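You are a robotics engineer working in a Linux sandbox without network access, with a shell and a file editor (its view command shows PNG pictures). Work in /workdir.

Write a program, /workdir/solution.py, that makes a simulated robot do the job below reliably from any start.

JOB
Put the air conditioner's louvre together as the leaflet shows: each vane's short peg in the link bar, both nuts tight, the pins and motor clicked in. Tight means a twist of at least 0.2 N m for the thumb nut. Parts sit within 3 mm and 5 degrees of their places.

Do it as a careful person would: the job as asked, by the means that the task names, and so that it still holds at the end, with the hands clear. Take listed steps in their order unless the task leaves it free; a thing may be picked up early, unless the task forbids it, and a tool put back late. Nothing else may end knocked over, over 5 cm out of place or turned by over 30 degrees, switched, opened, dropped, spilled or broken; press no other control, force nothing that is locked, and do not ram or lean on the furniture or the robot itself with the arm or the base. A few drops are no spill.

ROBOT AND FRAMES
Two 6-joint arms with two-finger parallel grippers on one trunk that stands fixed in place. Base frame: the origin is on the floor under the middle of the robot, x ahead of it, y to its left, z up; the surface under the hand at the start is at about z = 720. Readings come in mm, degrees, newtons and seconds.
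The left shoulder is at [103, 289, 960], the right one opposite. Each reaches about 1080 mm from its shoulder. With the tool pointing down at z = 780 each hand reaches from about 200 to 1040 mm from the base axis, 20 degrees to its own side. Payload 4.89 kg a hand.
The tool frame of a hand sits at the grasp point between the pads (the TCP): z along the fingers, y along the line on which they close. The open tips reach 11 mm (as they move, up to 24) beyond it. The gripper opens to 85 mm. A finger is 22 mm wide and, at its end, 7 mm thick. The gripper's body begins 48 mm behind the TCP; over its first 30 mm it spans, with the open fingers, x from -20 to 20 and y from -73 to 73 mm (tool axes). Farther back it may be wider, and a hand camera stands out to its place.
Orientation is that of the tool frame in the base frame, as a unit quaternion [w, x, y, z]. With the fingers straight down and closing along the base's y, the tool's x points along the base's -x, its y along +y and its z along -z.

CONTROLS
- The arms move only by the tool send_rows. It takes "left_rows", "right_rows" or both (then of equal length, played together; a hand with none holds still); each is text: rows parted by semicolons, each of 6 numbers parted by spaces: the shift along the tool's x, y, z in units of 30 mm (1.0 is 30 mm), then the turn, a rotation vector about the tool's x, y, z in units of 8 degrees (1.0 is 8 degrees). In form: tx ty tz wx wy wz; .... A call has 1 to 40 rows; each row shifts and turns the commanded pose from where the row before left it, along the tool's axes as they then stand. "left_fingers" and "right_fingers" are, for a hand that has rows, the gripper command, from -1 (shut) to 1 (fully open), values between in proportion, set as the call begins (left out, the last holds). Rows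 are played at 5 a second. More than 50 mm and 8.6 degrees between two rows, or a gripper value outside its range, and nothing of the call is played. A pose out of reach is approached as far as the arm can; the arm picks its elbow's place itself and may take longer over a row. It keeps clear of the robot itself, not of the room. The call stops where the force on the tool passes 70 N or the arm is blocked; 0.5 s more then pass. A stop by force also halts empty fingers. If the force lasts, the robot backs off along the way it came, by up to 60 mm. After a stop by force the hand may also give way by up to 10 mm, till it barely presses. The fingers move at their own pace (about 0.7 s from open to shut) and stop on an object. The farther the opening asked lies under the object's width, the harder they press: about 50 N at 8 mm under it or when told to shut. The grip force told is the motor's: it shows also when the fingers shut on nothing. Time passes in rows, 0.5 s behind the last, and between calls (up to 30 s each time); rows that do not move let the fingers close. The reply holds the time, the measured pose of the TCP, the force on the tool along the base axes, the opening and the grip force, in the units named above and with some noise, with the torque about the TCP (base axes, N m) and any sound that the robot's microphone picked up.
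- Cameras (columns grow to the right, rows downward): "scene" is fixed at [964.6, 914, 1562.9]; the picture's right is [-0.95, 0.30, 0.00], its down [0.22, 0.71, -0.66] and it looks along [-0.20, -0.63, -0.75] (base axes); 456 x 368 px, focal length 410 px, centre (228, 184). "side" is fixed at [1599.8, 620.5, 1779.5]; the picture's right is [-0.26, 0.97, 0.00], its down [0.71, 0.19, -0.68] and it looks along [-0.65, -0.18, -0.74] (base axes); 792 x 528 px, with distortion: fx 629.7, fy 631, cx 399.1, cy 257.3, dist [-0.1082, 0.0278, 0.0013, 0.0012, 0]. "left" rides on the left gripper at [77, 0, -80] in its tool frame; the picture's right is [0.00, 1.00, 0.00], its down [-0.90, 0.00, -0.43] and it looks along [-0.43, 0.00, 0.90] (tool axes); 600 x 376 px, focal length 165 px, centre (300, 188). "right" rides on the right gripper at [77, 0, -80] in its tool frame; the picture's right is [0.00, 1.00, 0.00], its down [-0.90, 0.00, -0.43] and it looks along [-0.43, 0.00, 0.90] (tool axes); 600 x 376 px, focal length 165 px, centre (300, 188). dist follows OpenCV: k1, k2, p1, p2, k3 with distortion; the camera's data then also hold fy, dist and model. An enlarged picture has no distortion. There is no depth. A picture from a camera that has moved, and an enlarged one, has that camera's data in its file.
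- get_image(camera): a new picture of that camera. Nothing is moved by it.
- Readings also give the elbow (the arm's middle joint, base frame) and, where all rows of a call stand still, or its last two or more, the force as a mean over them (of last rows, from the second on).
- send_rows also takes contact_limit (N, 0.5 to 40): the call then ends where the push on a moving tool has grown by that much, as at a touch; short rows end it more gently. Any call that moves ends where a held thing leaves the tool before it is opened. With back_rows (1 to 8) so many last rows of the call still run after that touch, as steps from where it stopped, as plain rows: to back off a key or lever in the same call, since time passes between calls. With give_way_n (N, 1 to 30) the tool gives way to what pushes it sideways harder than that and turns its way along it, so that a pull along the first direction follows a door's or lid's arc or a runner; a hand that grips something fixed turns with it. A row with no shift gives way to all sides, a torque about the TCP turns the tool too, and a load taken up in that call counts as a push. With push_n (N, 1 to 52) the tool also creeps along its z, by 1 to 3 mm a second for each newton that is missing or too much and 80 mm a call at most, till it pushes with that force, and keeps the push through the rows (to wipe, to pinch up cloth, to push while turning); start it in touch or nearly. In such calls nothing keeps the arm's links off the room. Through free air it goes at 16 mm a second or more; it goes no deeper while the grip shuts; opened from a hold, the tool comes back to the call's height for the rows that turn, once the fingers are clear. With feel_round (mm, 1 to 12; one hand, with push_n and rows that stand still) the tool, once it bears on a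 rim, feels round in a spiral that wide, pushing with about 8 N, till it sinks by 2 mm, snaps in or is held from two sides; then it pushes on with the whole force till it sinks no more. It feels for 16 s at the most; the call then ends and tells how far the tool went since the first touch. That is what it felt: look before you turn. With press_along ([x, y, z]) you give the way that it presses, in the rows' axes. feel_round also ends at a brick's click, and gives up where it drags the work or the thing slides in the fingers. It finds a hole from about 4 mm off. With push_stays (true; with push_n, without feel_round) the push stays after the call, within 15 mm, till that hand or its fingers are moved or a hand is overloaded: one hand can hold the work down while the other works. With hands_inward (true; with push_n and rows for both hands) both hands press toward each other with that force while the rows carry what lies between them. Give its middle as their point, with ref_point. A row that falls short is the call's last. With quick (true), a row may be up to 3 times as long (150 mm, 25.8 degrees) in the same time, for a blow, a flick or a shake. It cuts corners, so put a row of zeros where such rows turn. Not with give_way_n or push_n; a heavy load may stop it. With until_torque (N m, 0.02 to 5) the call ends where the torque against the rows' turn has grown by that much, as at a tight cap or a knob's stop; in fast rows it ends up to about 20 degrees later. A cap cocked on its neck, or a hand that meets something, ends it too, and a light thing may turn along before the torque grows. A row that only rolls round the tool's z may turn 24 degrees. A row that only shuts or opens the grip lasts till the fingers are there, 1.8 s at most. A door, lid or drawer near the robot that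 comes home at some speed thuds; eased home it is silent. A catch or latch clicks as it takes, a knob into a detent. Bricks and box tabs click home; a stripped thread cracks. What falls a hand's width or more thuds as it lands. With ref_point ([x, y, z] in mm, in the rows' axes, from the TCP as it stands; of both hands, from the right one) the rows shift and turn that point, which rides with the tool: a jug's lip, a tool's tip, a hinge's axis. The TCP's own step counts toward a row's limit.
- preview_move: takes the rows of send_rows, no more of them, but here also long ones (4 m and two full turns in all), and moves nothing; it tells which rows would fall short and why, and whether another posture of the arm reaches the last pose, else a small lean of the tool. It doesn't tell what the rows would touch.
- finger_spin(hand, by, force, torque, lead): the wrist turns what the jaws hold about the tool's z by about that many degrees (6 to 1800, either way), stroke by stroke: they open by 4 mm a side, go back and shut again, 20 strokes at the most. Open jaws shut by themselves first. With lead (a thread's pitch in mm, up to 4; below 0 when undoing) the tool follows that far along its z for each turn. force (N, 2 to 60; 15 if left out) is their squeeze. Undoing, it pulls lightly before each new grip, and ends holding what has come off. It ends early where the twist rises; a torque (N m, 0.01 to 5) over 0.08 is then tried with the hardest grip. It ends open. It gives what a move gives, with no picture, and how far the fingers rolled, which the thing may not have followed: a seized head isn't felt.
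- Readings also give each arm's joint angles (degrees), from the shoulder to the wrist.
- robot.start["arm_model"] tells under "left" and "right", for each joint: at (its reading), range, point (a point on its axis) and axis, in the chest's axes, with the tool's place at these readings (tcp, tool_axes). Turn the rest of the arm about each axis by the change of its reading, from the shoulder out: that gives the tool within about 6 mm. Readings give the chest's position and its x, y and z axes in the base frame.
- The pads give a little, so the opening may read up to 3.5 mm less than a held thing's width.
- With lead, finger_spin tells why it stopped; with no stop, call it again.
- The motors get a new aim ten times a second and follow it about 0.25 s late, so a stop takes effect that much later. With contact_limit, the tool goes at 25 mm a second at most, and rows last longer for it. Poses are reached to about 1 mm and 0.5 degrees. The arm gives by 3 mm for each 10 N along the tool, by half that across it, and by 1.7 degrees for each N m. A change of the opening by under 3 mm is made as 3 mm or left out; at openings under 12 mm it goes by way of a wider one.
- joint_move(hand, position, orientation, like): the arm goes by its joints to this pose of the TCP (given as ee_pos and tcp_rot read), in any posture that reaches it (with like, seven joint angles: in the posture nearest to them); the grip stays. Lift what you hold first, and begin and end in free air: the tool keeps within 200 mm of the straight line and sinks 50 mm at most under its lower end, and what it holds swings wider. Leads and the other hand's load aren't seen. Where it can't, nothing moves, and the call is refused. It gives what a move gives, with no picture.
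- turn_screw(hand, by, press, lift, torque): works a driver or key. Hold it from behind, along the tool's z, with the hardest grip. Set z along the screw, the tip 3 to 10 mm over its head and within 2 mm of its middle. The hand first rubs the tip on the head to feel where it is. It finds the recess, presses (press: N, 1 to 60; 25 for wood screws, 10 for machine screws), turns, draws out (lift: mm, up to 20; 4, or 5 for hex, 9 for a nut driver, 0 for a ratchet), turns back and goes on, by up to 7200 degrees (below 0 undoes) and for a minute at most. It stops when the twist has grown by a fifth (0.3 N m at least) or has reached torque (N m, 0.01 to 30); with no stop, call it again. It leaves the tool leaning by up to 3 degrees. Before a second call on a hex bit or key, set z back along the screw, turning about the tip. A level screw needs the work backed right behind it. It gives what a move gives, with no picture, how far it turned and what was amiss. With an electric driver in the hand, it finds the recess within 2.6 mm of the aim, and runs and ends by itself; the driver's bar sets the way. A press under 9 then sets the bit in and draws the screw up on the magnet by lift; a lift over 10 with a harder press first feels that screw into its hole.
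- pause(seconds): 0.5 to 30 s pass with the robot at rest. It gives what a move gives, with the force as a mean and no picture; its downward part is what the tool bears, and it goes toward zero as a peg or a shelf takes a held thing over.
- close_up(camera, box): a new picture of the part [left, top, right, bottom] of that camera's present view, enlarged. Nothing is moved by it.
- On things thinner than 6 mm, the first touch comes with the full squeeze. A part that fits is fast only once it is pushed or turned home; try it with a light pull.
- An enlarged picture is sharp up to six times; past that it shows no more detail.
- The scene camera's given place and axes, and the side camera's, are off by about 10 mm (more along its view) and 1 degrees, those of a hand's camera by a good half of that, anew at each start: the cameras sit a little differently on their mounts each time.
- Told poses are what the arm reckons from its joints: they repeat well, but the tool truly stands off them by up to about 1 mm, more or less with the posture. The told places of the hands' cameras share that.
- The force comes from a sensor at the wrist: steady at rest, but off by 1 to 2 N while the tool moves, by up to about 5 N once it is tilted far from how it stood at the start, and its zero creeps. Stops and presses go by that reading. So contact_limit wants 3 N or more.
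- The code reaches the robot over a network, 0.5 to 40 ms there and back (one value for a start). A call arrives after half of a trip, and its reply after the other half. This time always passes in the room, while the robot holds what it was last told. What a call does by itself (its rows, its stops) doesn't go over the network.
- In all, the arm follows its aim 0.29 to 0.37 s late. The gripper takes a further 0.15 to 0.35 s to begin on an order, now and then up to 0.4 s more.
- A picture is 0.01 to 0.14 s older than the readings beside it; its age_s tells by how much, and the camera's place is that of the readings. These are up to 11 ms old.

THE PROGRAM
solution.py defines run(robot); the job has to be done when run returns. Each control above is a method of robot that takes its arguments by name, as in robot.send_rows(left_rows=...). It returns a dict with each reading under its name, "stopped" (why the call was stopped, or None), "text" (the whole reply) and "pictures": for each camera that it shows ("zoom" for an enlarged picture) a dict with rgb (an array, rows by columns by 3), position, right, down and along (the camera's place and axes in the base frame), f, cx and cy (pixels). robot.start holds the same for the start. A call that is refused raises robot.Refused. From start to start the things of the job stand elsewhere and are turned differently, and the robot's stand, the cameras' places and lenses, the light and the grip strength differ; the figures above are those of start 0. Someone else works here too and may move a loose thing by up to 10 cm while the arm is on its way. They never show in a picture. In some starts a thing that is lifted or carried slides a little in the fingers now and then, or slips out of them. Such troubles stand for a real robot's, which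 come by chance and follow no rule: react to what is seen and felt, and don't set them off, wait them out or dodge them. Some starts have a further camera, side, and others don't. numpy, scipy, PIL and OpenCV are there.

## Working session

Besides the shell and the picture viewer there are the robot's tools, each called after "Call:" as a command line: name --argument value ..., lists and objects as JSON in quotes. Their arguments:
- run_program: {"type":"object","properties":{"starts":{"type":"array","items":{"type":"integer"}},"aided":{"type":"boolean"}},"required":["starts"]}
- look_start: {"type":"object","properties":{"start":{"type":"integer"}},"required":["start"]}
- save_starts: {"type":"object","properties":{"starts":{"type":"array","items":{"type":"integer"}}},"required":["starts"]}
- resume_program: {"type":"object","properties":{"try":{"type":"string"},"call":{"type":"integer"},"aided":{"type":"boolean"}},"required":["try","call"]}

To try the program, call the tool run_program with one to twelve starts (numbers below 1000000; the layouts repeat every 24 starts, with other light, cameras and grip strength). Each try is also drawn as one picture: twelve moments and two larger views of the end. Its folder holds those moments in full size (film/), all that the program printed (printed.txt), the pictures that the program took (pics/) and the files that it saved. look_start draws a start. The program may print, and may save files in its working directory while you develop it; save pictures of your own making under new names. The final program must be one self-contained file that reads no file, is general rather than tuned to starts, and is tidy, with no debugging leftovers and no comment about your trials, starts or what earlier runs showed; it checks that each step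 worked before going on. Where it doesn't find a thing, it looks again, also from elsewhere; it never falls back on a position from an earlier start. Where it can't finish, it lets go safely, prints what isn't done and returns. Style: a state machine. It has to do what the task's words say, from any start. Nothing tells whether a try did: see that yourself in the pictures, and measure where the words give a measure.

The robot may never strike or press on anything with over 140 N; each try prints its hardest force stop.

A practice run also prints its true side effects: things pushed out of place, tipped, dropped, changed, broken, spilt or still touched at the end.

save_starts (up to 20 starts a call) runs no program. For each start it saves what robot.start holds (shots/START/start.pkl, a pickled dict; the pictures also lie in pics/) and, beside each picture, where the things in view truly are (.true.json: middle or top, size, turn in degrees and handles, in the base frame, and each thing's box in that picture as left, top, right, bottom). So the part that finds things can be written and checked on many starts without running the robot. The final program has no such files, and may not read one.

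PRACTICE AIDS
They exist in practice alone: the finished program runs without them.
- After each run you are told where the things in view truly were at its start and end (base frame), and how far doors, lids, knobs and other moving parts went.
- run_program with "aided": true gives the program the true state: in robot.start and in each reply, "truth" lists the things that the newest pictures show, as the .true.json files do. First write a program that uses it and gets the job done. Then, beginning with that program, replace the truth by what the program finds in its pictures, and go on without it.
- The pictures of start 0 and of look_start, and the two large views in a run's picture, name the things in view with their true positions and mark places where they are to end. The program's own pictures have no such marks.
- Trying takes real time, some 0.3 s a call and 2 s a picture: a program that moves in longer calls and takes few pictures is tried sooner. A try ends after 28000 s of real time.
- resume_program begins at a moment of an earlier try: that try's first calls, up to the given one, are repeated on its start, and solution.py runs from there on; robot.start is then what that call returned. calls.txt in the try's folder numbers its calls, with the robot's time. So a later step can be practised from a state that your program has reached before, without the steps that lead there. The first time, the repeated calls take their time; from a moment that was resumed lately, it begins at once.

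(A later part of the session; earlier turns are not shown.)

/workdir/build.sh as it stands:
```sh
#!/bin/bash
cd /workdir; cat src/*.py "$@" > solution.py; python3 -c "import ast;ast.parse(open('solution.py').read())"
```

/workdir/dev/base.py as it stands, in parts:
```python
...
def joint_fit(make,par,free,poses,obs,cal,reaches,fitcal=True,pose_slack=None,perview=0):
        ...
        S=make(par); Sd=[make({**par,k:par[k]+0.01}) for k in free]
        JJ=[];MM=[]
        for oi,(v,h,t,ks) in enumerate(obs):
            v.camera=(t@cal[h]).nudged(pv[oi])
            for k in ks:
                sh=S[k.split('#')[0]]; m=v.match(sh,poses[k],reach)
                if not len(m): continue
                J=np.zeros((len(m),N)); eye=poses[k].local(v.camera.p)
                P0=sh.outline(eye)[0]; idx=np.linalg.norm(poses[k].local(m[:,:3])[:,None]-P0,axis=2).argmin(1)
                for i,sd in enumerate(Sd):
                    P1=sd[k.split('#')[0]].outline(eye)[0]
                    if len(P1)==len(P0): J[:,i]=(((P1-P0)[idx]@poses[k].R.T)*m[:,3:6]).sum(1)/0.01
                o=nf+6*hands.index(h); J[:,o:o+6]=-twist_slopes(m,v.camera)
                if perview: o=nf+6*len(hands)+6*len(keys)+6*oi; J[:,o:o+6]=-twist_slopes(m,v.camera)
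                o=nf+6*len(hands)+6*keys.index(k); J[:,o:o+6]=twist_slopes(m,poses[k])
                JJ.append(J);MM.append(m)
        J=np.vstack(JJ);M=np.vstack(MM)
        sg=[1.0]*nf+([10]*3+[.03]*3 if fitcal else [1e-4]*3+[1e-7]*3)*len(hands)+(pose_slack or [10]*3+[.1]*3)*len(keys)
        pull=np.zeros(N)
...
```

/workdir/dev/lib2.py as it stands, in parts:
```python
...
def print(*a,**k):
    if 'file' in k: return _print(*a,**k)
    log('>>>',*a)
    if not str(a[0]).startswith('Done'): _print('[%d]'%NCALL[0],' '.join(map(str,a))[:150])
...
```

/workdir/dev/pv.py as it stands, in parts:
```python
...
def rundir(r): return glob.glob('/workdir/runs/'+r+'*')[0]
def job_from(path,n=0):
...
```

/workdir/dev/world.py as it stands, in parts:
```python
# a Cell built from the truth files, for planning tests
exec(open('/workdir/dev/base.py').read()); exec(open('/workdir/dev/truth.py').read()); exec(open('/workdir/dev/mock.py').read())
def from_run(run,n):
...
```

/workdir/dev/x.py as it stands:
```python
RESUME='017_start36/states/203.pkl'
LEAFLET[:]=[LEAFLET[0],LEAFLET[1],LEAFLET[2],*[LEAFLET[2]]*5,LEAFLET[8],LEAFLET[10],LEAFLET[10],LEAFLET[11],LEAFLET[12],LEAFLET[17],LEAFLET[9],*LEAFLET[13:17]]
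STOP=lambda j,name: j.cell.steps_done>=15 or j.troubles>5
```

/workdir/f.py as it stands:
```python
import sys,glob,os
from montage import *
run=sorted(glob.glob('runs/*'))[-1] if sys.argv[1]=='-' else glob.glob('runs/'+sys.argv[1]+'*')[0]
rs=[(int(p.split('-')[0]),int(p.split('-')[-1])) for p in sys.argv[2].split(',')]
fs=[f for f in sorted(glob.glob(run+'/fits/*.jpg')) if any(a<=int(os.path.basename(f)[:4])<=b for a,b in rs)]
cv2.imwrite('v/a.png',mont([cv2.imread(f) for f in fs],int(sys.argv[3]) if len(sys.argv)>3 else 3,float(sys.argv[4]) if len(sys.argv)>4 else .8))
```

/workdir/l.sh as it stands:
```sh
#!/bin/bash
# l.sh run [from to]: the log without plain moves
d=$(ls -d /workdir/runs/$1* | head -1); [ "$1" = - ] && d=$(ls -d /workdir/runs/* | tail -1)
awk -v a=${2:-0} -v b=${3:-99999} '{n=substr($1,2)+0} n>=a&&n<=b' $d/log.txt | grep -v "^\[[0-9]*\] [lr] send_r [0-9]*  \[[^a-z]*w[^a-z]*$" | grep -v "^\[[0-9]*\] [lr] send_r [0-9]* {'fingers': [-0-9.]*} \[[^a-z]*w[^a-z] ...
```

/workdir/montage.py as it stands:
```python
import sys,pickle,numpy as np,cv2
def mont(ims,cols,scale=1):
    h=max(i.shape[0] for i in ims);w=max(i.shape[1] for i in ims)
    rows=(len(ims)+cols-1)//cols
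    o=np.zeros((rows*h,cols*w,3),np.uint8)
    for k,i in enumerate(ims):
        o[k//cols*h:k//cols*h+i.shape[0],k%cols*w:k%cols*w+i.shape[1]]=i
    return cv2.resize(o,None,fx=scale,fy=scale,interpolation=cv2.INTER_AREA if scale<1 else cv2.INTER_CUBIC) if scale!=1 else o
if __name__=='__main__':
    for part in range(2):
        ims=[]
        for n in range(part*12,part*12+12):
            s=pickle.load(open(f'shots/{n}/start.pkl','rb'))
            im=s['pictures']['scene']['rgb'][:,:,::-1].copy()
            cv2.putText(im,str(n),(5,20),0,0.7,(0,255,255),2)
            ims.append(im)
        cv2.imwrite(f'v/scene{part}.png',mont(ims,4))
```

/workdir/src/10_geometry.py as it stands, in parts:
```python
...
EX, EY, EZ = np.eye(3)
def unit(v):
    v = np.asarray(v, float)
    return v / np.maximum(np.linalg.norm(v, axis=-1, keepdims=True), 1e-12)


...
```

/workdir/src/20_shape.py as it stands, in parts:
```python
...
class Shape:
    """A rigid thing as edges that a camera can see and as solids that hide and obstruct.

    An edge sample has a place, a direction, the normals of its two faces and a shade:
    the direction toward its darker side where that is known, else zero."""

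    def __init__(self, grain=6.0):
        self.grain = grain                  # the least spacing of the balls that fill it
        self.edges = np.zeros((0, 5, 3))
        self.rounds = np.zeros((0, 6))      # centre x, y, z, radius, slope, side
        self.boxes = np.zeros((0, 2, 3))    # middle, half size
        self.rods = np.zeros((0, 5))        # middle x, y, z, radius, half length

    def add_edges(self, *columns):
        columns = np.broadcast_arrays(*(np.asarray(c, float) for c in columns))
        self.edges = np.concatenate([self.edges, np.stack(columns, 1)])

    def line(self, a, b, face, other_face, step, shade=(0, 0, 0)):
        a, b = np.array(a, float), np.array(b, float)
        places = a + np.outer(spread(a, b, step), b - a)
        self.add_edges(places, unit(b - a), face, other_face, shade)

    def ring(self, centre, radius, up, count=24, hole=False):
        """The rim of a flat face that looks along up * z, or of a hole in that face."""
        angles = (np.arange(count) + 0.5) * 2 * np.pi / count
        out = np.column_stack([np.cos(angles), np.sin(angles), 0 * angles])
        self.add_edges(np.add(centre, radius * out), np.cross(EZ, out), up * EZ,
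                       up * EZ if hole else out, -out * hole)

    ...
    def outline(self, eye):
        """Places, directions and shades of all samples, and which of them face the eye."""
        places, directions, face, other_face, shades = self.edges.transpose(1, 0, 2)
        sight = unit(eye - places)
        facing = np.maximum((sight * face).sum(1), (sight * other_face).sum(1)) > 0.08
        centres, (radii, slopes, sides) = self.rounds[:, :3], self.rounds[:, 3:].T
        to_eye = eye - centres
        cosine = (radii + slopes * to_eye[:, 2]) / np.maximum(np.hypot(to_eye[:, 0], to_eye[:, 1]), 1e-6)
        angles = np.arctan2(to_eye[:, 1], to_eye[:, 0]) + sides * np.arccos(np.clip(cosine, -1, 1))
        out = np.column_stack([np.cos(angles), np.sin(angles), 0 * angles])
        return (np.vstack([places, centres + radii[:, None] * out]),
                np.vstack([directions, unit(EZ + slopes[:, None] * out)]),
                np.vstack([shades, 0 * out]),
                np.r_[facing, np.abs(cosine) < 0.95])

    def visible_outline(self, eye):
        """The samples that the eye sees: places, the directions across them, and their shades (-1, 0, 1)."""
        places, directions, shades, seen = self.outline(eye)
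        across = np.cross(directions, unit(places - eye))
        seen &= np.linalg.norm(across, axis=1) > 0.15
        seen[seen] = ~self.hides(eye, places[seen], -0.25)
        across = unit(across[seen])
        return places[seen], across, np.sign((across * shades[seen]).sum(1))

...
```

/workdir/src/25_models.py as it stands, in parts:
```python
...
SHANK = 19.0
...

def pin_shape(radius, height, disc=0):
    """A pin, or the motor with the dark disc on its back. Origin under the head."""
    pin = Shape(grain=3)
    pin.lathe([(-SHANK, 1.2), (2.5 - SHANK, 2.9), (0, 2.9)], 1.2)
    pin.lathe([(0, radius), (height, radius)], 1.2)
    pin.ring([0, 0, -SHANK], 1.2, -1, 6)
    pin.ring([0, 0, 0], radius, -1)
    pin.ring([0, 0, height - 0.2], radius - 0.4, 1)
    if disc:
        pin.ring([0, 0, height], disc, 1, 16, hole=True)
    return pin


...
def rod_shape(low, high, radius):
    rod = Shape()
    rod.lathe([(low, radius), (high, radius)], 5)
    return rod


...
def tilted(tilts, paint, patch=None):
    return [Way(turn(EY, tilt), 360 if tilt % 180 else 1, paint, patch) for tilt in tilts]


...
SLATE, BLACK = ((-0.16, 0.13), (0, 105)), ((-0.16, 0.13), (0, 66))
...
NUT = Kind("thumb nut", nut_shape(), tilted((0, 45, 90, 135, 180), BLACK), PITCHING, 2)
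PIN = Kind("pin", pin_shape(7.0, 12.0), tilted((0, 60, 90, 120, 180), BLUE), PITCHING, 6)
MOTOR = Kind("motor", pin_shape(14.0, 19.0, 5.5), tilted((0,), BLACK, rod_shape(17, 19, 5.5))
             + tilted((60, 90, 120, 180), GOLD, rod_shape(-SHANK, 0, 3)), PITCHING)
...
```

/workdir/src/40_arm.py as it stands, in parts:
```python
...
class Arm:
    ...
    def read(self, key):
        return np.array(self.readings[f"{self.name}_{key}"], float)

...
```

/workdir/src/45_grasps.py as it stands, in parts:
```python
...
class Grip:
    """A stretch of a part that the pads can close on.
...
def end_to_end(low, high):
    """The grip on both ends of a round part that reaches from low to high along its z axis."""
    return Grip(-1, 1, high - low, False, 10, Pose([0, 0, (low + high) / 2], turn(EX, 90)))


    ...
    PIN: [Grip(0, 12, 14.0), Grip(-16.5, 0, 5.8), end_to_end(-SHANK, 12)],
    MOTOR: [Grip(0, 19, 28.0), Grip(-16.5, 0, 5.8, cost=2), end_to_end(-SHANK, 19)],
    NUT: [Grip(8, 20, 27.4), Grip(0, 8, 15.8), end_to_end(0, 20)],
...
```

```bash
cd /workdir && python3 - <<'E'
p='src/25_models.py'; s=open(p).read()
s=s.replace('''def pin_shape(radius, height, disc=0):
    """A pin, or the motor with the dark disc on its back. Origin under the head."""''','''def pin_shape(radius, height, rounding, disc=0):
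    """A pin, or the motor with the dark disc on its back. Origin under the head."""''')
s=s.replace('''    pin.ring([0, 0, height - 0.2], radius - 0.4, 1)''','''    pin.ring([0, 0, height - rounding / 2], radius - rounding, 1)''')
s=s.replace("pin_shape(7.0, 12.0)","pin_shape(7.0, 12.0, 0.4)").replace("pin_shape(14.0, 19.0, 5.5), tilted((0,), BLACK, rod_shape(17, 19, 5.5))","pin_shape(13.9, 20.0, 0.7, 5.0), tilted((0,), BLACK, rod_shape(18, 20, 5))")
open(p,'w').write(s)
p='src/45_grasps.py'; s=open(p).read()
s=s.replace("MOTOR: [Grip(0, 19, 28.0), Grip(-16.5, 0, 5.8, cost=2), end_to_end(-SHANK, 19)]","MOTOR: [Grip(0, 20, 27.8), Grip(-16.5, 0, 5.8, cost=2), end_to_end(-SHANK, 20)]")
open(p,'w').write(s)
E
sed -i "s#017_start36/states/203#018_start36/states/227#" dev/x.py; ./build.sh dev/lib2.py dev/x.py; sed -n '225,229p' runs/018*/calls.txt; grep "^\[22[5-7]" runs/018*/log.txt | cut -c1-120
```

```text
225 593.5 s send_rows
226 596.5 s send_rows
227 596.6 s close_up
228 602.1 s send_rows
229 602.1 s close_up
[225] r send_r 5  [520.6 -77.6 840.7] w13.9 F [-0.3  1.4 -0.6]  
[226] r send_r 12  [ 417.4 -457.8  998.9] w13.9 F [0.3 0.2 0.7]  
[227]    fit load pin q0.96 d [-2.04 -0.21  1.54] [-0.39  2.44 -0.46]
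[227] == carry step 11 t596 left grip0 slant 2 tips [-0.7  0.   3.6]
[227] == fit step 11 t596 left grip0 slant 2 tips [-0.7  0.   3.6]
```

Call:
resume_program --try "018_start36" --call 227

```text
start 36: the program ran to its end; ended at 959 s after 199 calls; force stops 0; side effects: none; picture: runs/019_start36/film.png
truly, at the start (base frame, mm): louvre frame middle [771.0, 234.0, 805.0], turned 142.0 degrees; link bar middle [536.0, -8.0, 748.0], turned -47.0 degrees; louvre vane middle [1090.0, 421.0, 733.0], turned 45.0 degrees; louvre vane middle [948.0, 423.0, 740.0], turned 129.0 degrees; louvre vane middle [854.0, 444.0, 730.0], turned 115.0 degrees; louvre vane middle [1000.0, 360.0, 743.0], turned 139.0 degrees; louvre vane middle [856.0, 513.0, 733.0], turned 135.0 degrees; louvre vane middle [979.0, 530.0, 732.0], turned 48.0 degrees; louvre vane middle [1074.0, 379.0, 742.0], turned 103.0 degrees; top rail middle [584.0, 37.0, 741.0], turned -47.0 degrees; thumb nut middle [486.0, -146.0, 734.0], turned 38.0 degrees; thumb nut middle [397.0, -46.0, 734.0], turned -5.0 degrees; pivot pin middle [367.0, 39.0, 731.0], turned -59.0 degrees; pivot pin middle [516.0, -35.0, 731.0], turned -170.0 degrees; pivot pin middle [397.0, 100.0, 727.0], turned 154.0 degrees; pivot pin middle [436.0, 147.0, 727.0], turned 129.0 degrees
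truly, at the end (base frame, mm): louvre frame middle [752.0, 192.0, 805.0], turned 167.0 degrees; link bar middle [748.0, 174.0, 748.0], turned 167.0 degrees; louvre vane middle [1090.0, 421.0, 733.0], turned 45.0 degrees; louvre vane middle [948.0, 423.0, 740.0], turned 129.0 degrees; louvre vane middle [817.0, 172.0, 797.0], turned 167.0 degrees; louvre vane middle [1000.0, 360.0, 743.0], turned 139.0 degrees; louvre vane middle [850.0, 164.0, 797.0], turned 168.0 degrees; louvre vane middle [979.0, 530.0, 732.0], turned 48.0 degrees; louvre vane middle [1074.0, 379.0, 742.0], turned 103.0 degrees; top rail middle [751.0, 192.0, 873.0], turned -13.0 degrees; thumb nut middle [619.0, 224.0, 888.0], turned 6.0 degrees; thumb nut middle [885.0, 160.0, 894.0], turned 72.0 degrees; pivot pin middle [851.0, 169.0, 874.0], turned 136.0 degrees; pivot pin middle [516.0, -35.0, 731.0], turned -170.0 degrees; pivot pin middle [397.0, 100.0, 727.0], turned 154.0 degrees; pivot pin middle [818.0, 177.0, 874.0], turned 155.0 degrees
[260] Setback: the pin is not seen in the right hand
[341] Setback: the thumb nut did not go in
[354] Setback: the thumb nut is not seen in its place
[372] Setback: the frame and its two trays are not all in sight
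[390] Setback: the frame and its two trays are not all in sight
[408] Setback: the frame and its two trays are not all in sight
[426] Setback: the frame and its two trays are not all in sight
```

```bash
cd /workdir && ./l.sh 019 227 360 | cut -c1-230
```

```text
[227] == carry step 11 t597 left grip0 slant 2 tips [-0.7 0. 3.6]
[227] == fit step 11 t597 left grip0 slant 2 tips [-0.7 0. 3.6]
[229] fit load pin q0.94 d [-0.04 -0.12 0.13] [-0.67 -0.36 0. ]
[229] fit frame frame q0.84 d [-2.46 0.6 -0.02] [-0. 0. 0.17]
[233] fit load pin q0.95 d [0.01 -0.04 -0.07] [-0.01 0.01 -0.01]
[233] fit frame frame q0.89 d [0.12 -0.24 0. ] [-0. 0. -0.01]
[235] l send_r 12 {cl: 12} [854.7 184.6 909.4] w13.9 F [1.2 -0.7 0.7] STOP row 12 touch; the comma 
[236] fit load pin q0.92 d [0.12 0.11 0.02] [0.68 -1.88 -0.18]
[238] == check step 11 t614
[239] fit frame frame q0.89 d [0.09 0.16 0.02] [0. 0. 0.01]
[239] fit fitted pin q0.95 d [-0.4 -0.05 3.92] [0.35 2.4 -0. ]
[239] == secure step 11 t614
[241] l send_r 9 {cl: 4.0} [854.3 184. 919.7] w0.0 F [-0.4 -0.5 0.2] STOP row 9 touch; the comman 
[242] l send_r 10 {'push_n': 50} [854.8 183.7 912.8] w0.0 F [-9. -0.3 49.9] heard: snap
[244] == check step 11 t624
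[245] fit frame frame q0.99 d [0.08 -0.02 -0.17] [0. -0. -0.06]
[245] fit fitted pin q0.88 d [-0.7 0.08 -2.16] [0.07 -1.04 -0. ]
[245] >>> Done: pin (12 of 19)
[245] == plan step 12 t624
[245] == choose step 12 t624
[249] inspected [433.18 145.69 726.81] pin 433,145,726/89 q95; pin 394,98,726/88 q86
[249] pick right grip1 slant 89 tips [2. 0. -12.7] lean 0 open 10 cost 42 [433.13 145.85 726.72] cpu 6.7
[249] == take step 12 t632
[252] fit pick_up pin q1.00 d [0.7 -0.45 0.02] [-1.21 -0.5 0.33]
[254] r send_r 10 {cl: 4.0} [427.8 140. 749.6] w10.1 F [-0.5 0.2 1.5] 
[256] r send_r 4 {cl: 20} [428.5 139.7 769.6] w5.5 F [0.3 0.1 0.3] 
[258] fit load pin q1.00 d [0.33 -0.02 -0.06] [0.17 0.34 -1. ]
[258] == carry step 12 t658 right grip1 slant 90 tips [1.8 0.2 -13.1]
[260] fit load pin q0.00 d [-0.23 0.08 0.03] [-0.88 1.5 0.83]
[260] >>> Setback: the pin is not seen in the right hand
[260] == recover step 12 t662 right grip1 slant 90 tips [1.8 0.2 -13.1]
[260] == carry step 12 t662 right grip1 slant 90 tips [1.8 0.2 -13.1]
[262] fit load pin q0.92 d [0.28 -0.03 -0.09] [0.24 -0.85 -0.53]
[264] fit hand_over pin q0.95 d [0.03 0.58 0.82] [-0.54 -0.57 0.65]
[266] l send_r 10 {cl: 4.0} [518.5 0.3 816.9] w26.9 F [-1.5 -1.4 0.6] 
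[271] fit load pin q0.92 d [-2.69 -0.14 2.48] [-1.77 2.25 1.08]
[271] == carry step 12 t680 left grip0 slant 3 tips [-3.1 -0.1 4.1]
[271] == fit step 12 t680 left grip0 slant 3 tips [-3.1 -0.1 4.1]
[273] fit load pin q0.94 d [0.03 0. 0.04] [0.72 -0.14 -0.05]
[273] fit frame frame q0.87 d [0.19 0.19 -0.17] [-0. 0. -0.01]
[275] fit load pin q0.95 d [-0.26 0. 0.28] [-0.14 0.14 -0.01]
[275] fit frame frame q0.66 d [-0.96 -0.12 0.01] [-0. -0. -0.08]
[277] l send_r 13 {cl: 12} [822.9 206.3 922.5] w13.7 F [-0.6 -0.5 -0.1] STOP row 8 touch; the comman 
[278] l send_r 2 {'push_n': 10, 'feel_round': 3} [825.8 205. 908.1] w13.7 F [-0.8 -0.5 0.5] STOP row 2 it sank and bears again, or is held from two sides; the commanded the left tool went since the first touch: [2.9, -1.3, -14.1]
[279] fit load pin q0.91 d [0.21 0.01 -0.7 ] [0.42 0.54 -0.08]
[281] == check step 12 t700
[282] fit frame frame q0.87 d [-0.83 0.11 -0.25] [0. -0. 0.06]
[282] fit fitted pin q0.96 d [-0.89 -0.18 3.39] [0.52 1.51 -0. ]
[282] == secure step 12 t700
[284] l send_r 9 {cl: 4.0} [827.2 202.9 918.2] w0.0 F [-0.7 -0.4 0.7] STOP row 9 touch; the comman 
[285] l send_r 10 {'push_n': 50} [826.9 202.6 912.6] w0.0 F [-9.8 2. 48.9] heard: snap
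[287] == check step 12 t710
[288] fit frame frame q0.89 d [-0.09 0.09 0.1 ] [0.01 -0. 0.05]
[288] fit fitted pin q0.89 d [-0.18 -0.06 -1.38] [-0.26 1.19 0. ]
[288] >>> Done: pin (13 of 19)
[288] == plan step 13 t710
[288] == choose step 13 t710
[293] inspected [425.86 -7.49 740.27] nut 397,-45,733/0 q92; pin 515,-90,731/90 q84; pin 515,-32,730/89 q94; motor 426,-8,740/1 q76
[293] pick left grip0 slant 0 tips [0. 0. 1.7] lean 1 open 41 cost 21 [426.91 -8.08 740.5 ] cpu 2.9
[293] == take step 13 t720
[296] fit pick_up motor q0.94 d [-0.88 1.03 -0.12] [0.36 0.35 0. ]
[298] l send_r 10 {cl: 4.0} [424.4 -5.7 770.8] w40.1 F [-0.7 -0.3 0.2] 
[300] l send_r 4 {cl: 20} [425. -5.9 790.5] w27.6 F [-0.3 -0.6 -1.6] 
[302] fit load motor q0.98 d [-0.3 0.13 0.24] [0.15 -1.41 -0.27]
[302] == carry step 13 t742 left grip0 slant 0 tips [-1.2 1.1 2.6]
[302] == fit step 13 t742 left grip0 slant 0 tips [-1.2 1.1 2.6]
[304] fit load motor q0.96 d [-0.26 -0. 0.23] [-0.06 0.08 0.01]
[304] fit frame frame q0.85 d [0.15 0.13 -0.06] [0. -0. -0.03]
[306] fit load motor q0.99 d [-0.02 -0.02 0.03] [0.05 0.06 0.02]
[306] fit frame frame q0.85 d [-0.03 -0.07 0.02] [0.01 -0. 0. ]
[308] l send_r 12 {cl: 12} [770.2 242.7 904.9] w27.6 F [-2.5 0.2 7.4] 
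[309] fit load motor q1.00 d [0.26 0.02 -0.25] [-0.02 -0.21 -0.05]
[311] == check step 13 t756
[312] fit frame frame q0.87 d [-0.04 -0. -0.01] [-0.01 -0. -0. ]
[312] fit fitted motor q0.97 d [0.29 -0.07 1.46] [-0.04 0.89 -0. ]
[312] == secure step 13 t756
[314] l send_r 10 {cl: 4.0} [771.8 241. 921.6] w0.0 F [-0.5 -0.1 0.2] STOP row 10 touch; the comma 
[315] l send_r 10 {'push_n': 50} [771.4 241.2 920. ] w0.0 F [-10.7 1.3 49. ] heard: snap
[317] == check step 13 t766
[318] fit frame frame q0.97 d [0.21 0.06 -0.01] [-0. -0. 0.03]
[318] fit fitted motor q1.00 d [0.52 -0.05 -0.12] [-0.1 0.22 0. ]
[318] >>> Done: motor (14 of 19)
[318] == plan step 14 t766
[318] == choose step 14 t766
[323] inspected [397.17 -45.9 733.42] nut 396,-46,732/0 q95; pin 420,-107,726/89 q90; pin 395,97,726/89 q85; pin 516,-90,730/89 q84
[323] pick left grip0 slant 0 tips [0. 0. 9.7] lean 0 open 40 cost 18 [396.69 -46.37 732.28] cpu 2.3
[323] == take step 14 t775
[326] fit pick_up thumb nut q0.97 d [-0.8 0.6 -0.13] [0.35 -1.06 0.01]
[328] l send_r 10 {cl: 4.0} [396.8 -44.7 755.8] w40.1 F [0.2 -0.3 0.7] 
[330] l send_r 5 {cl: 20} [396.8 -44.4 775.6] w25.9 F [-0.2 -0.2 0. ] 
[332] fit load thumb nut q1.00 d [-0.44 0.12 0.29] [0.76 0.63 -0.21]
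[332] == carry step 14 t796 left grip0 slant 1 tips [0.5 1.1 8.7]
[332] == fit step 14 t796 left grip0 slant 1 tips [0.5 1.1 8.7]
[334] fit load thumb nut q0.99 d [-0.22 0.05 0.25] [0.22 -0.39 -0.13]
[334] fit frame frame q0.97 d [0.24 0.42 0.2 ] [-0. 0. -0.01]
[336] fit load thumb nut q0.99 d [-0.12 -0.01 0.13] [-0.02 -0.13 0.03]
[336] fit frame frame q0.99 d [0.24 0.31 0.04] [0. -0. 0.2]
[338] l send_r 9 {cl: 6} [883. 165.4 919. ] w25.9 F [0.4 -0.2 -0.1] STOP row 7 touch; the comman 
[339] fit load thumb nut q0.99 d [0.06 -0.03 -0.4 ] [-0.75 -0.44 0.05]
[341] l send_r 7 {cl: 5.0} [882.3 165.5 945.4] w25.9 F [-0.1 -0.5 -0.4] 
[341] >>> Setback: the thumb nut did not go in
[341] == recover step 14 t809 left grip0 slant 0 tips [0.5 1.5 8.7]
[343] l send_r 13 {cl: 5.0} [882.1 165.3 995.1] w25.9 F [0.1 -0.7 -0.5] 
[343] == carry step 14 t813 left grip0 slant 0 tips [0.5 1.5 8.7]
[343] == fit step 14 t813 left grip0 slant 0 tips [0.5 1.5 8.7]
[345] fit load thumb nut q1.00 d [-0.23 0.02 0.16] [0.63 0.66 -0.07]
[345] fit frame frame q0.95 d [0.11 -0.18 0.18] [-0. 0. -0.11]
[347] fit load thumb nut q0.99 d [-0.03 0. 0.04] [0.09 -0.13 -0.02]
[347] fit frame frame q0.98 d [0.4 0.18 -0.02] [0. 0. -0.01]
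[349] l send_r 9 {cl: 6} [882.2 165.8 919.8] w25.9 F [0.2 -0.4 0.5] STOP row 6 touch; the comman 
[350] l send_r 2 {'push_n': 10, 'feel_round': 3} [883.3 162.1 914.7] w25.7 F [-1.8 -2.8 8.2] the left tool went since the first touch: [1.4, -3.8, -4.9]
[351] fit load thumb nut q1.00 d [0.07 0. -0.67] [-0.17 0.2 -0.01]
[353] == check step 14 t841
[354] fit frame frame q0.62 d [-4.77 10.15 -0.12] [0. 0. 8.41]
[354] fit fitted thumb nut q0.33 d [0.07 -0.88 -0.6 ] [-0.26 -0.43 -0. ]
[354] >>> Setback: the thumb nut is not seen in its place
[354] == recover step 14 t841
[354] == survey step 14 t841
```

```bash
cd /workdir && python3 f.py 019 260,275,334-354 4 0.75; grep "^\[35[0-4]" runs/019*/log.txt | cut -c1-200
```

```text
[350] l send_r 2 {'push_n': 10, 'feel_round': 3} [883.3 162.1 914.7] w25.7 F [-1.8 -2.8  8.2]  the left tool went since the first touch: [1.4, -3.8, -4.9]
[351]    fit load thumb nut q1.00 d [ 0.07  0.   -0.67] [-0.17  0.2  -0.01]
[352] l send_r 4 {'fingers': -0.21} [883.3 161.9 914.7] w34.1 F [ 0.  -1.2 -0.1]  
[353] l send_r 5  [884.2 162.5 955.2] w34.1 F [ 0.3 -0.7 -0.8]  
[353] == check step 14 t841
[354]    fit frame frame q0.62 d [-4.77 10.15 -0.12] [0.   0.   8.41]
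[354]    fit fitted thumb nut q0.33 d [ 0.07 -0.88 -0.6 ] [-0.26 -0.43 -0.  ]
[354] >>> Setback: the thumb nut is not seen in its place
[354] == recover step 14 t841
[354] == survey step 14 t841
```

View /workdir/v/a.png

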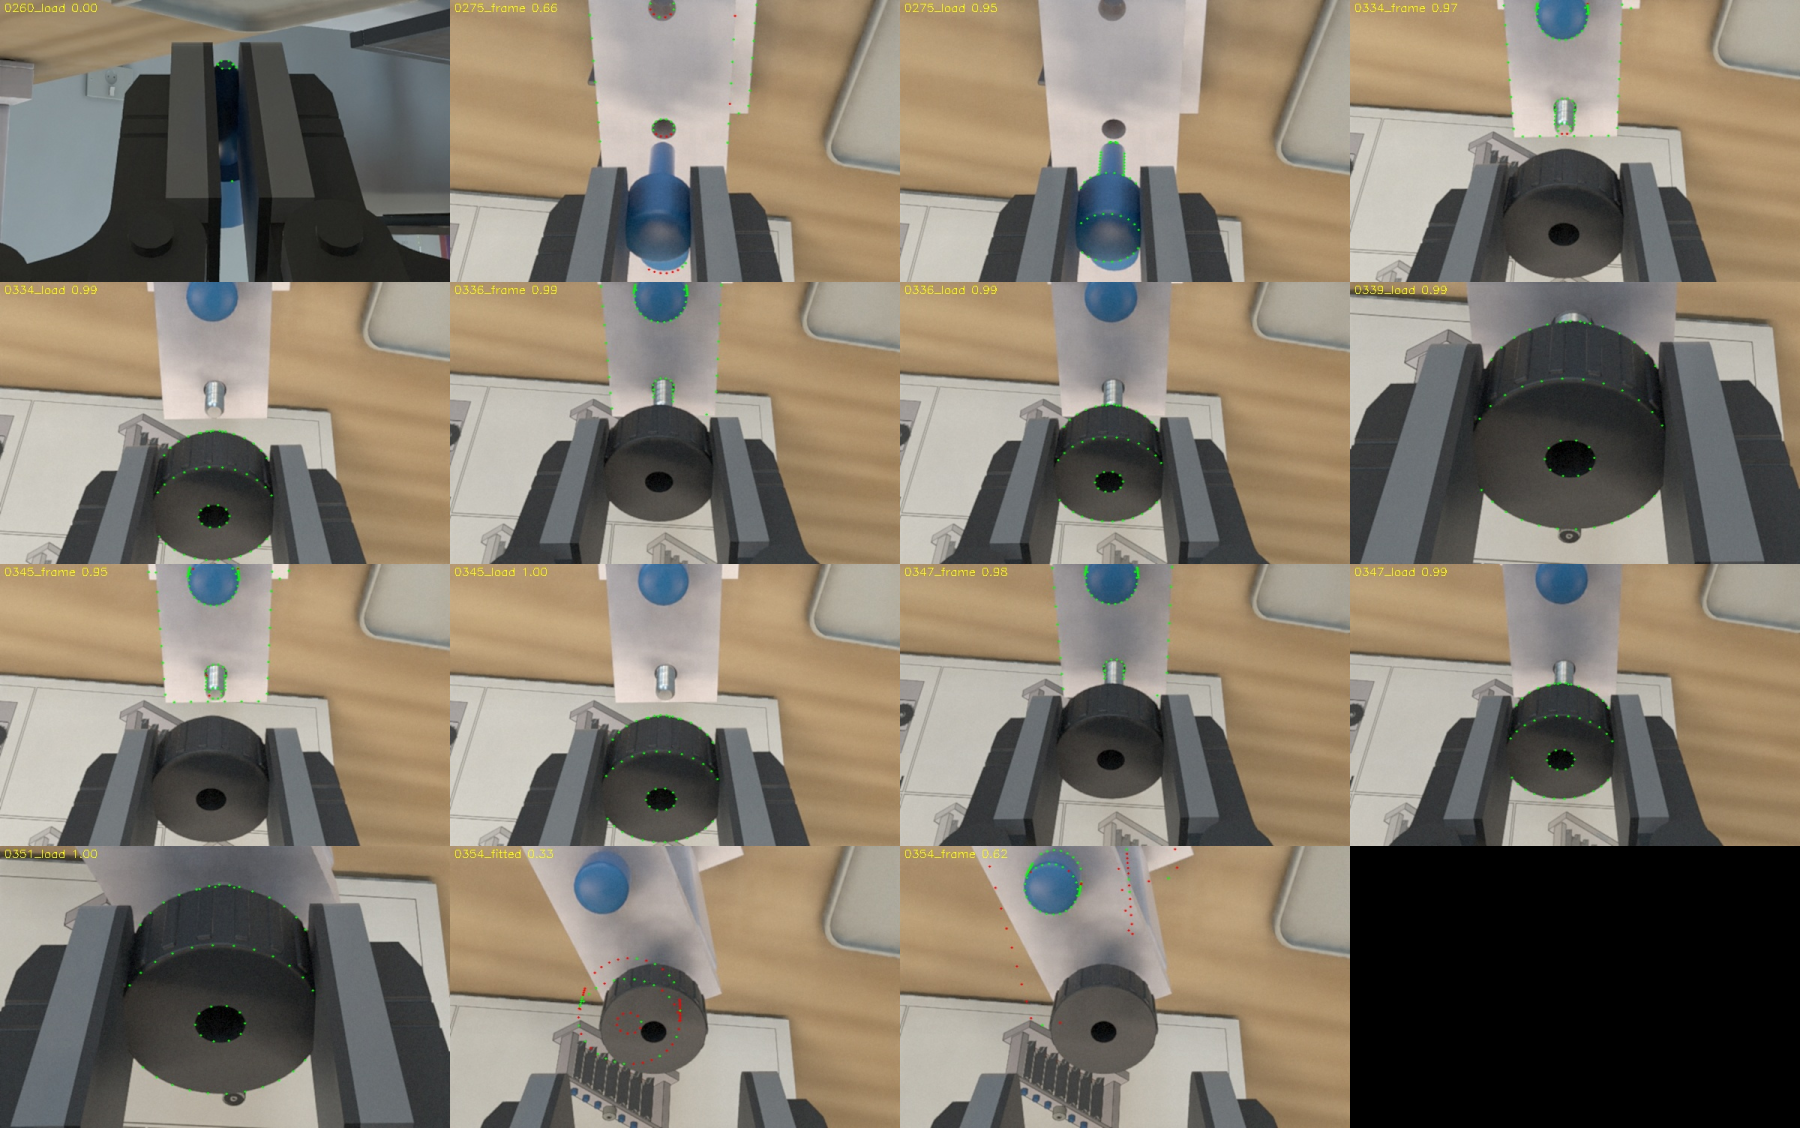

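```bash
cd /workdir && python3 - <<'E'
import cv2,glob
from montage import *
r=glob.glob('runs/019*')[0]
fs=[r+'/fits/%s.jpg'%n for n in ('0233_frame','0273_frame','0275_frame','0275_load','0282_frame','0288_fitted')]
cv2.imwrite('v/a.png',mont([cv2.resize(cv2.imread(f)[:,130:470],None,fx=1.7,fy=1.7,interpolation=cv2.INTER_CUBIC) for f in fs],3,1))
E
ls runs/019*/pics | grep png | tr '\n' ' '
```

```text
274_zoom.png 276_zoom.png 281_zoom.png 284_zoom.png 287_zoom.png 293_zoom.png 295_zoom.png 297_zoom.png 301_zoom.png 307_zoom.png 309_zoom.png 311_zoom.png 313_zoom.png 321_zoom.png 323_zoom.png 325_zoom.png 329_zoom.png 332_zoom.png 338_zoom.png 342_zoom.png 344_zoom.png 347_zoom.png 353_zoom.png 355_zoom.png 357_zoom.png 360_zoom.png 364_zoom.png 370_zoom.png 373_zoom.png 375_zoom.png 378_zoom.png 385_zoom.png 387_zoom.png 389_zoom.png 392_zoom.png 398_zoom.png 400_zoom.png 404_zoom.png 408_zoom.png 411_zoom.png 413_zoom.png 416_zoom.png 418_zoom.png 420_zoom.png 422_zoom.png 424_zoom.png 426_zoom.png 429_zoom.png 431_zoom.png 435_zoom.png 437_zoom.png 439_zoom.png 441_zoom.png 443_zoom.png 445_zoom.png 448_zoom.png 450_zoom.png 453_zoom.png 455_zoom.png 457_zoom.png 459_zoom.png 461_zoom.png 463_zoom.png 467_zoom.png 469_zoom.png 472_zoom.png 474_zoom.png 476_zoom.png 478_zoom.png 480_zoom.png 482_zoom.png 
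```

View /workdir/v/a.png

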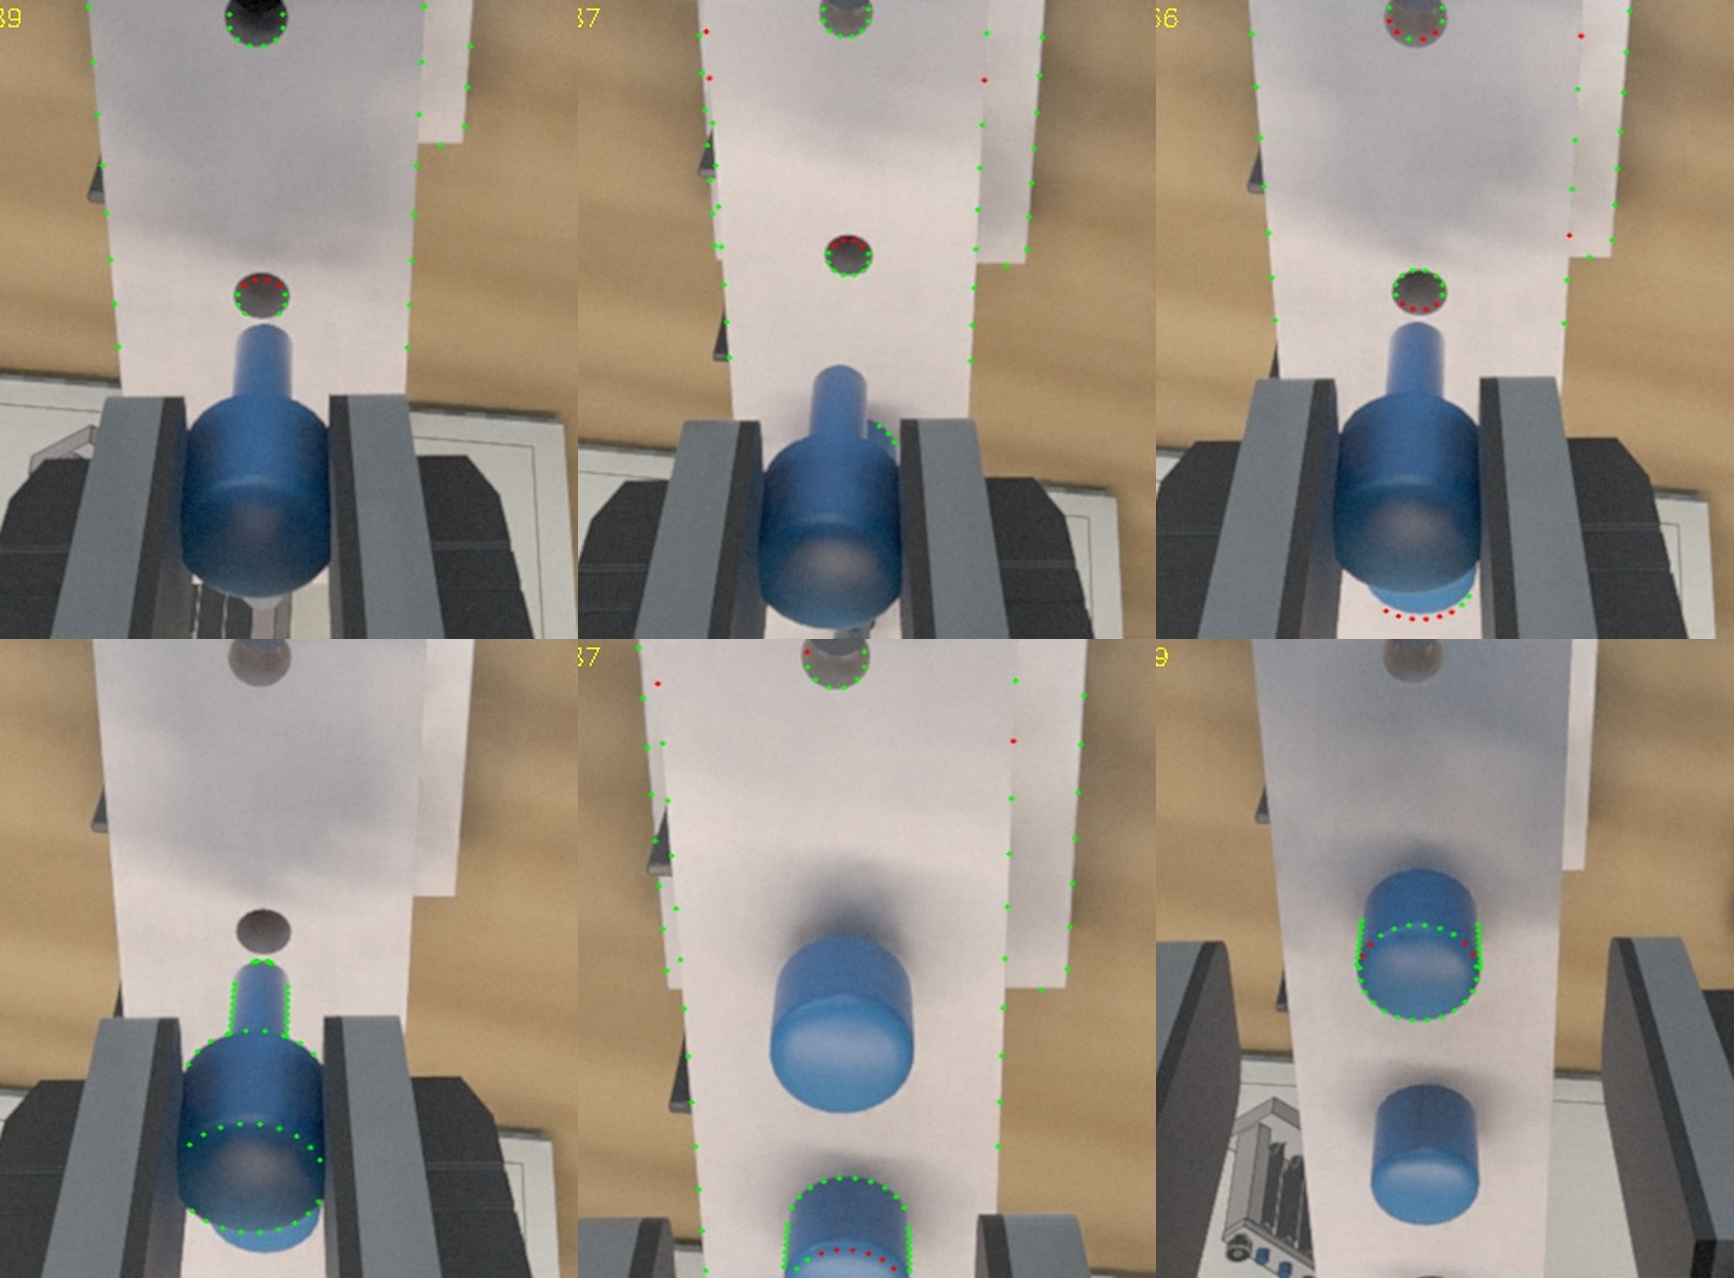

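```bash
cd /workdir && python3 - <<'E'
p='src/20_shape.py'; s=open(p).read()
s=s.replace('''    An edge sample has a place, a direction, the normals of its two faces and a shade:
    the direction toward its darker side where that is known, else zero."""''','''    An edge sample has a place, a direction, the normals of its two faces, a shade (the direction toward its darker
    side where that is known, else zero) and the radius by which it is rounded off."""''')
s=s.replace("np.zeros((0, 5, 3))","np.zeros((0, 6, 3))")
s=s.replace("self.add_edges(places, unit(b - a), face, other_face, shade)","self.add_edges(places, unit(b - a), face, other_face, shade, 0)")
s=s.replace("def ring(self, centre, radius, up, count=24, hole=False):","def ring(self, centre, radius, up, count=24, hole=False, rounding=0.0):")
s=s.replace("up * EZ if hole else out, -out * hole)","up * EZ if hole else out, -out * hole, rounding)")
s=s.replace('''        """Places, directions and shades of all samples, and which of them face the eye."""
        places, directions, face, other_face, shades = self.edges.transpose(1, 0, 2)
        sight = unit(eye - places)
        facing = np.maximum((sight * face).sum(1), (sight * other_face).sum(1)) > 0.08
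''','''        """For all samples the place, how far rounding moves it, the direction, the shade and whether it faces the eye.

        A rounded edge shows only where it is a silhouette."""
        places, directions, face, other_face, shades, roundings = self.edges.transpose(1, 0, 2)
        sight, corner = unit(eye - places), face + other_face
        cosines = np.array([(sight * face).sum(1), (sight * other_face).sum(1)])
        facing = (cosines.max(0) > 0.08) & ((cosines.min(0) < 0) | (roundings[:, 0] == 0))
        normals = unit(np.cross(directions, sight))
        insets = roundings * (normals * np.sign((normals * corner).sum(1, keepdims=True)) - corner)
''')
s=s.replace('''        return (np.vstack([places, centres + radii[:, None] * out]),
''','''        return (np.vstack([places, centres + radii[:, None] * out]),
                np.vstack([insets, 0 * out]),
''')
s=s.replace("places, directions, shades, seen = self.outline(eye)","places, insets, directions, shades, seen = self.outline(eye)")
s=s.replace("        return places[seen], across, np.sign","        return (places + insets)[seen], across, np.sign")
open(p,'w').write(s)
p='dev/base.py'; s=open(p).read()
s=s.replace("P0=sh.outline(eye)[0];","P0=sum(sh.outline(eye)[:2]);").replace("P1=sd[k.split('#')[0]].outline(eye)[0]","P1=sum(sd[k.split('#')[0]].outline(eye)[:2])")
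open(p,'w').write(s)
E
cat >> dev/pv.py <<'E'
def zooms(r):
    """call number -> picture file"""
    calls=[int(l.split()[0]) for l in open(r+'/calls.txt') if 'close_up' in l]
    fs=sorted(glob.glob(r+'/pics/*_zoom.png'),key=lambda f:int(f.split('/')[-1].split('_')[0]))
    return dict(zip(calls[len(calls)-len(fs):],fs))
E
cat > dev/t1.py <<'E'
exec(open('/workdir/dev/pv.py').read())
r=rundir('019'); Z=zooms(r); print(list(Z)[:30])
c=job_from(r+'/states/245.pkl').cell
ims=[cv2.imread(Z[n]) for n in (252,264,271,236,245,318)]
cv2.imwrite('v/a.png',mont([cv2.resize((255*(i/255.)**.7).astype(np.uint8)[:,100:500],None,fx=1.6,fy=1.6,interpolation=cv2.INTER_CUBIC) for i in ims],3,1))
E
python3 dev/t1.py
```

```text
[227, 229, 233, 236, 239, 245, 247, 249, 252, 258, 260, 262, 264, 271, 273, 275, 279, 282, 288, 291, 293, 296, 302, 304, 306, 309, 312, 318, 321, 323]
```

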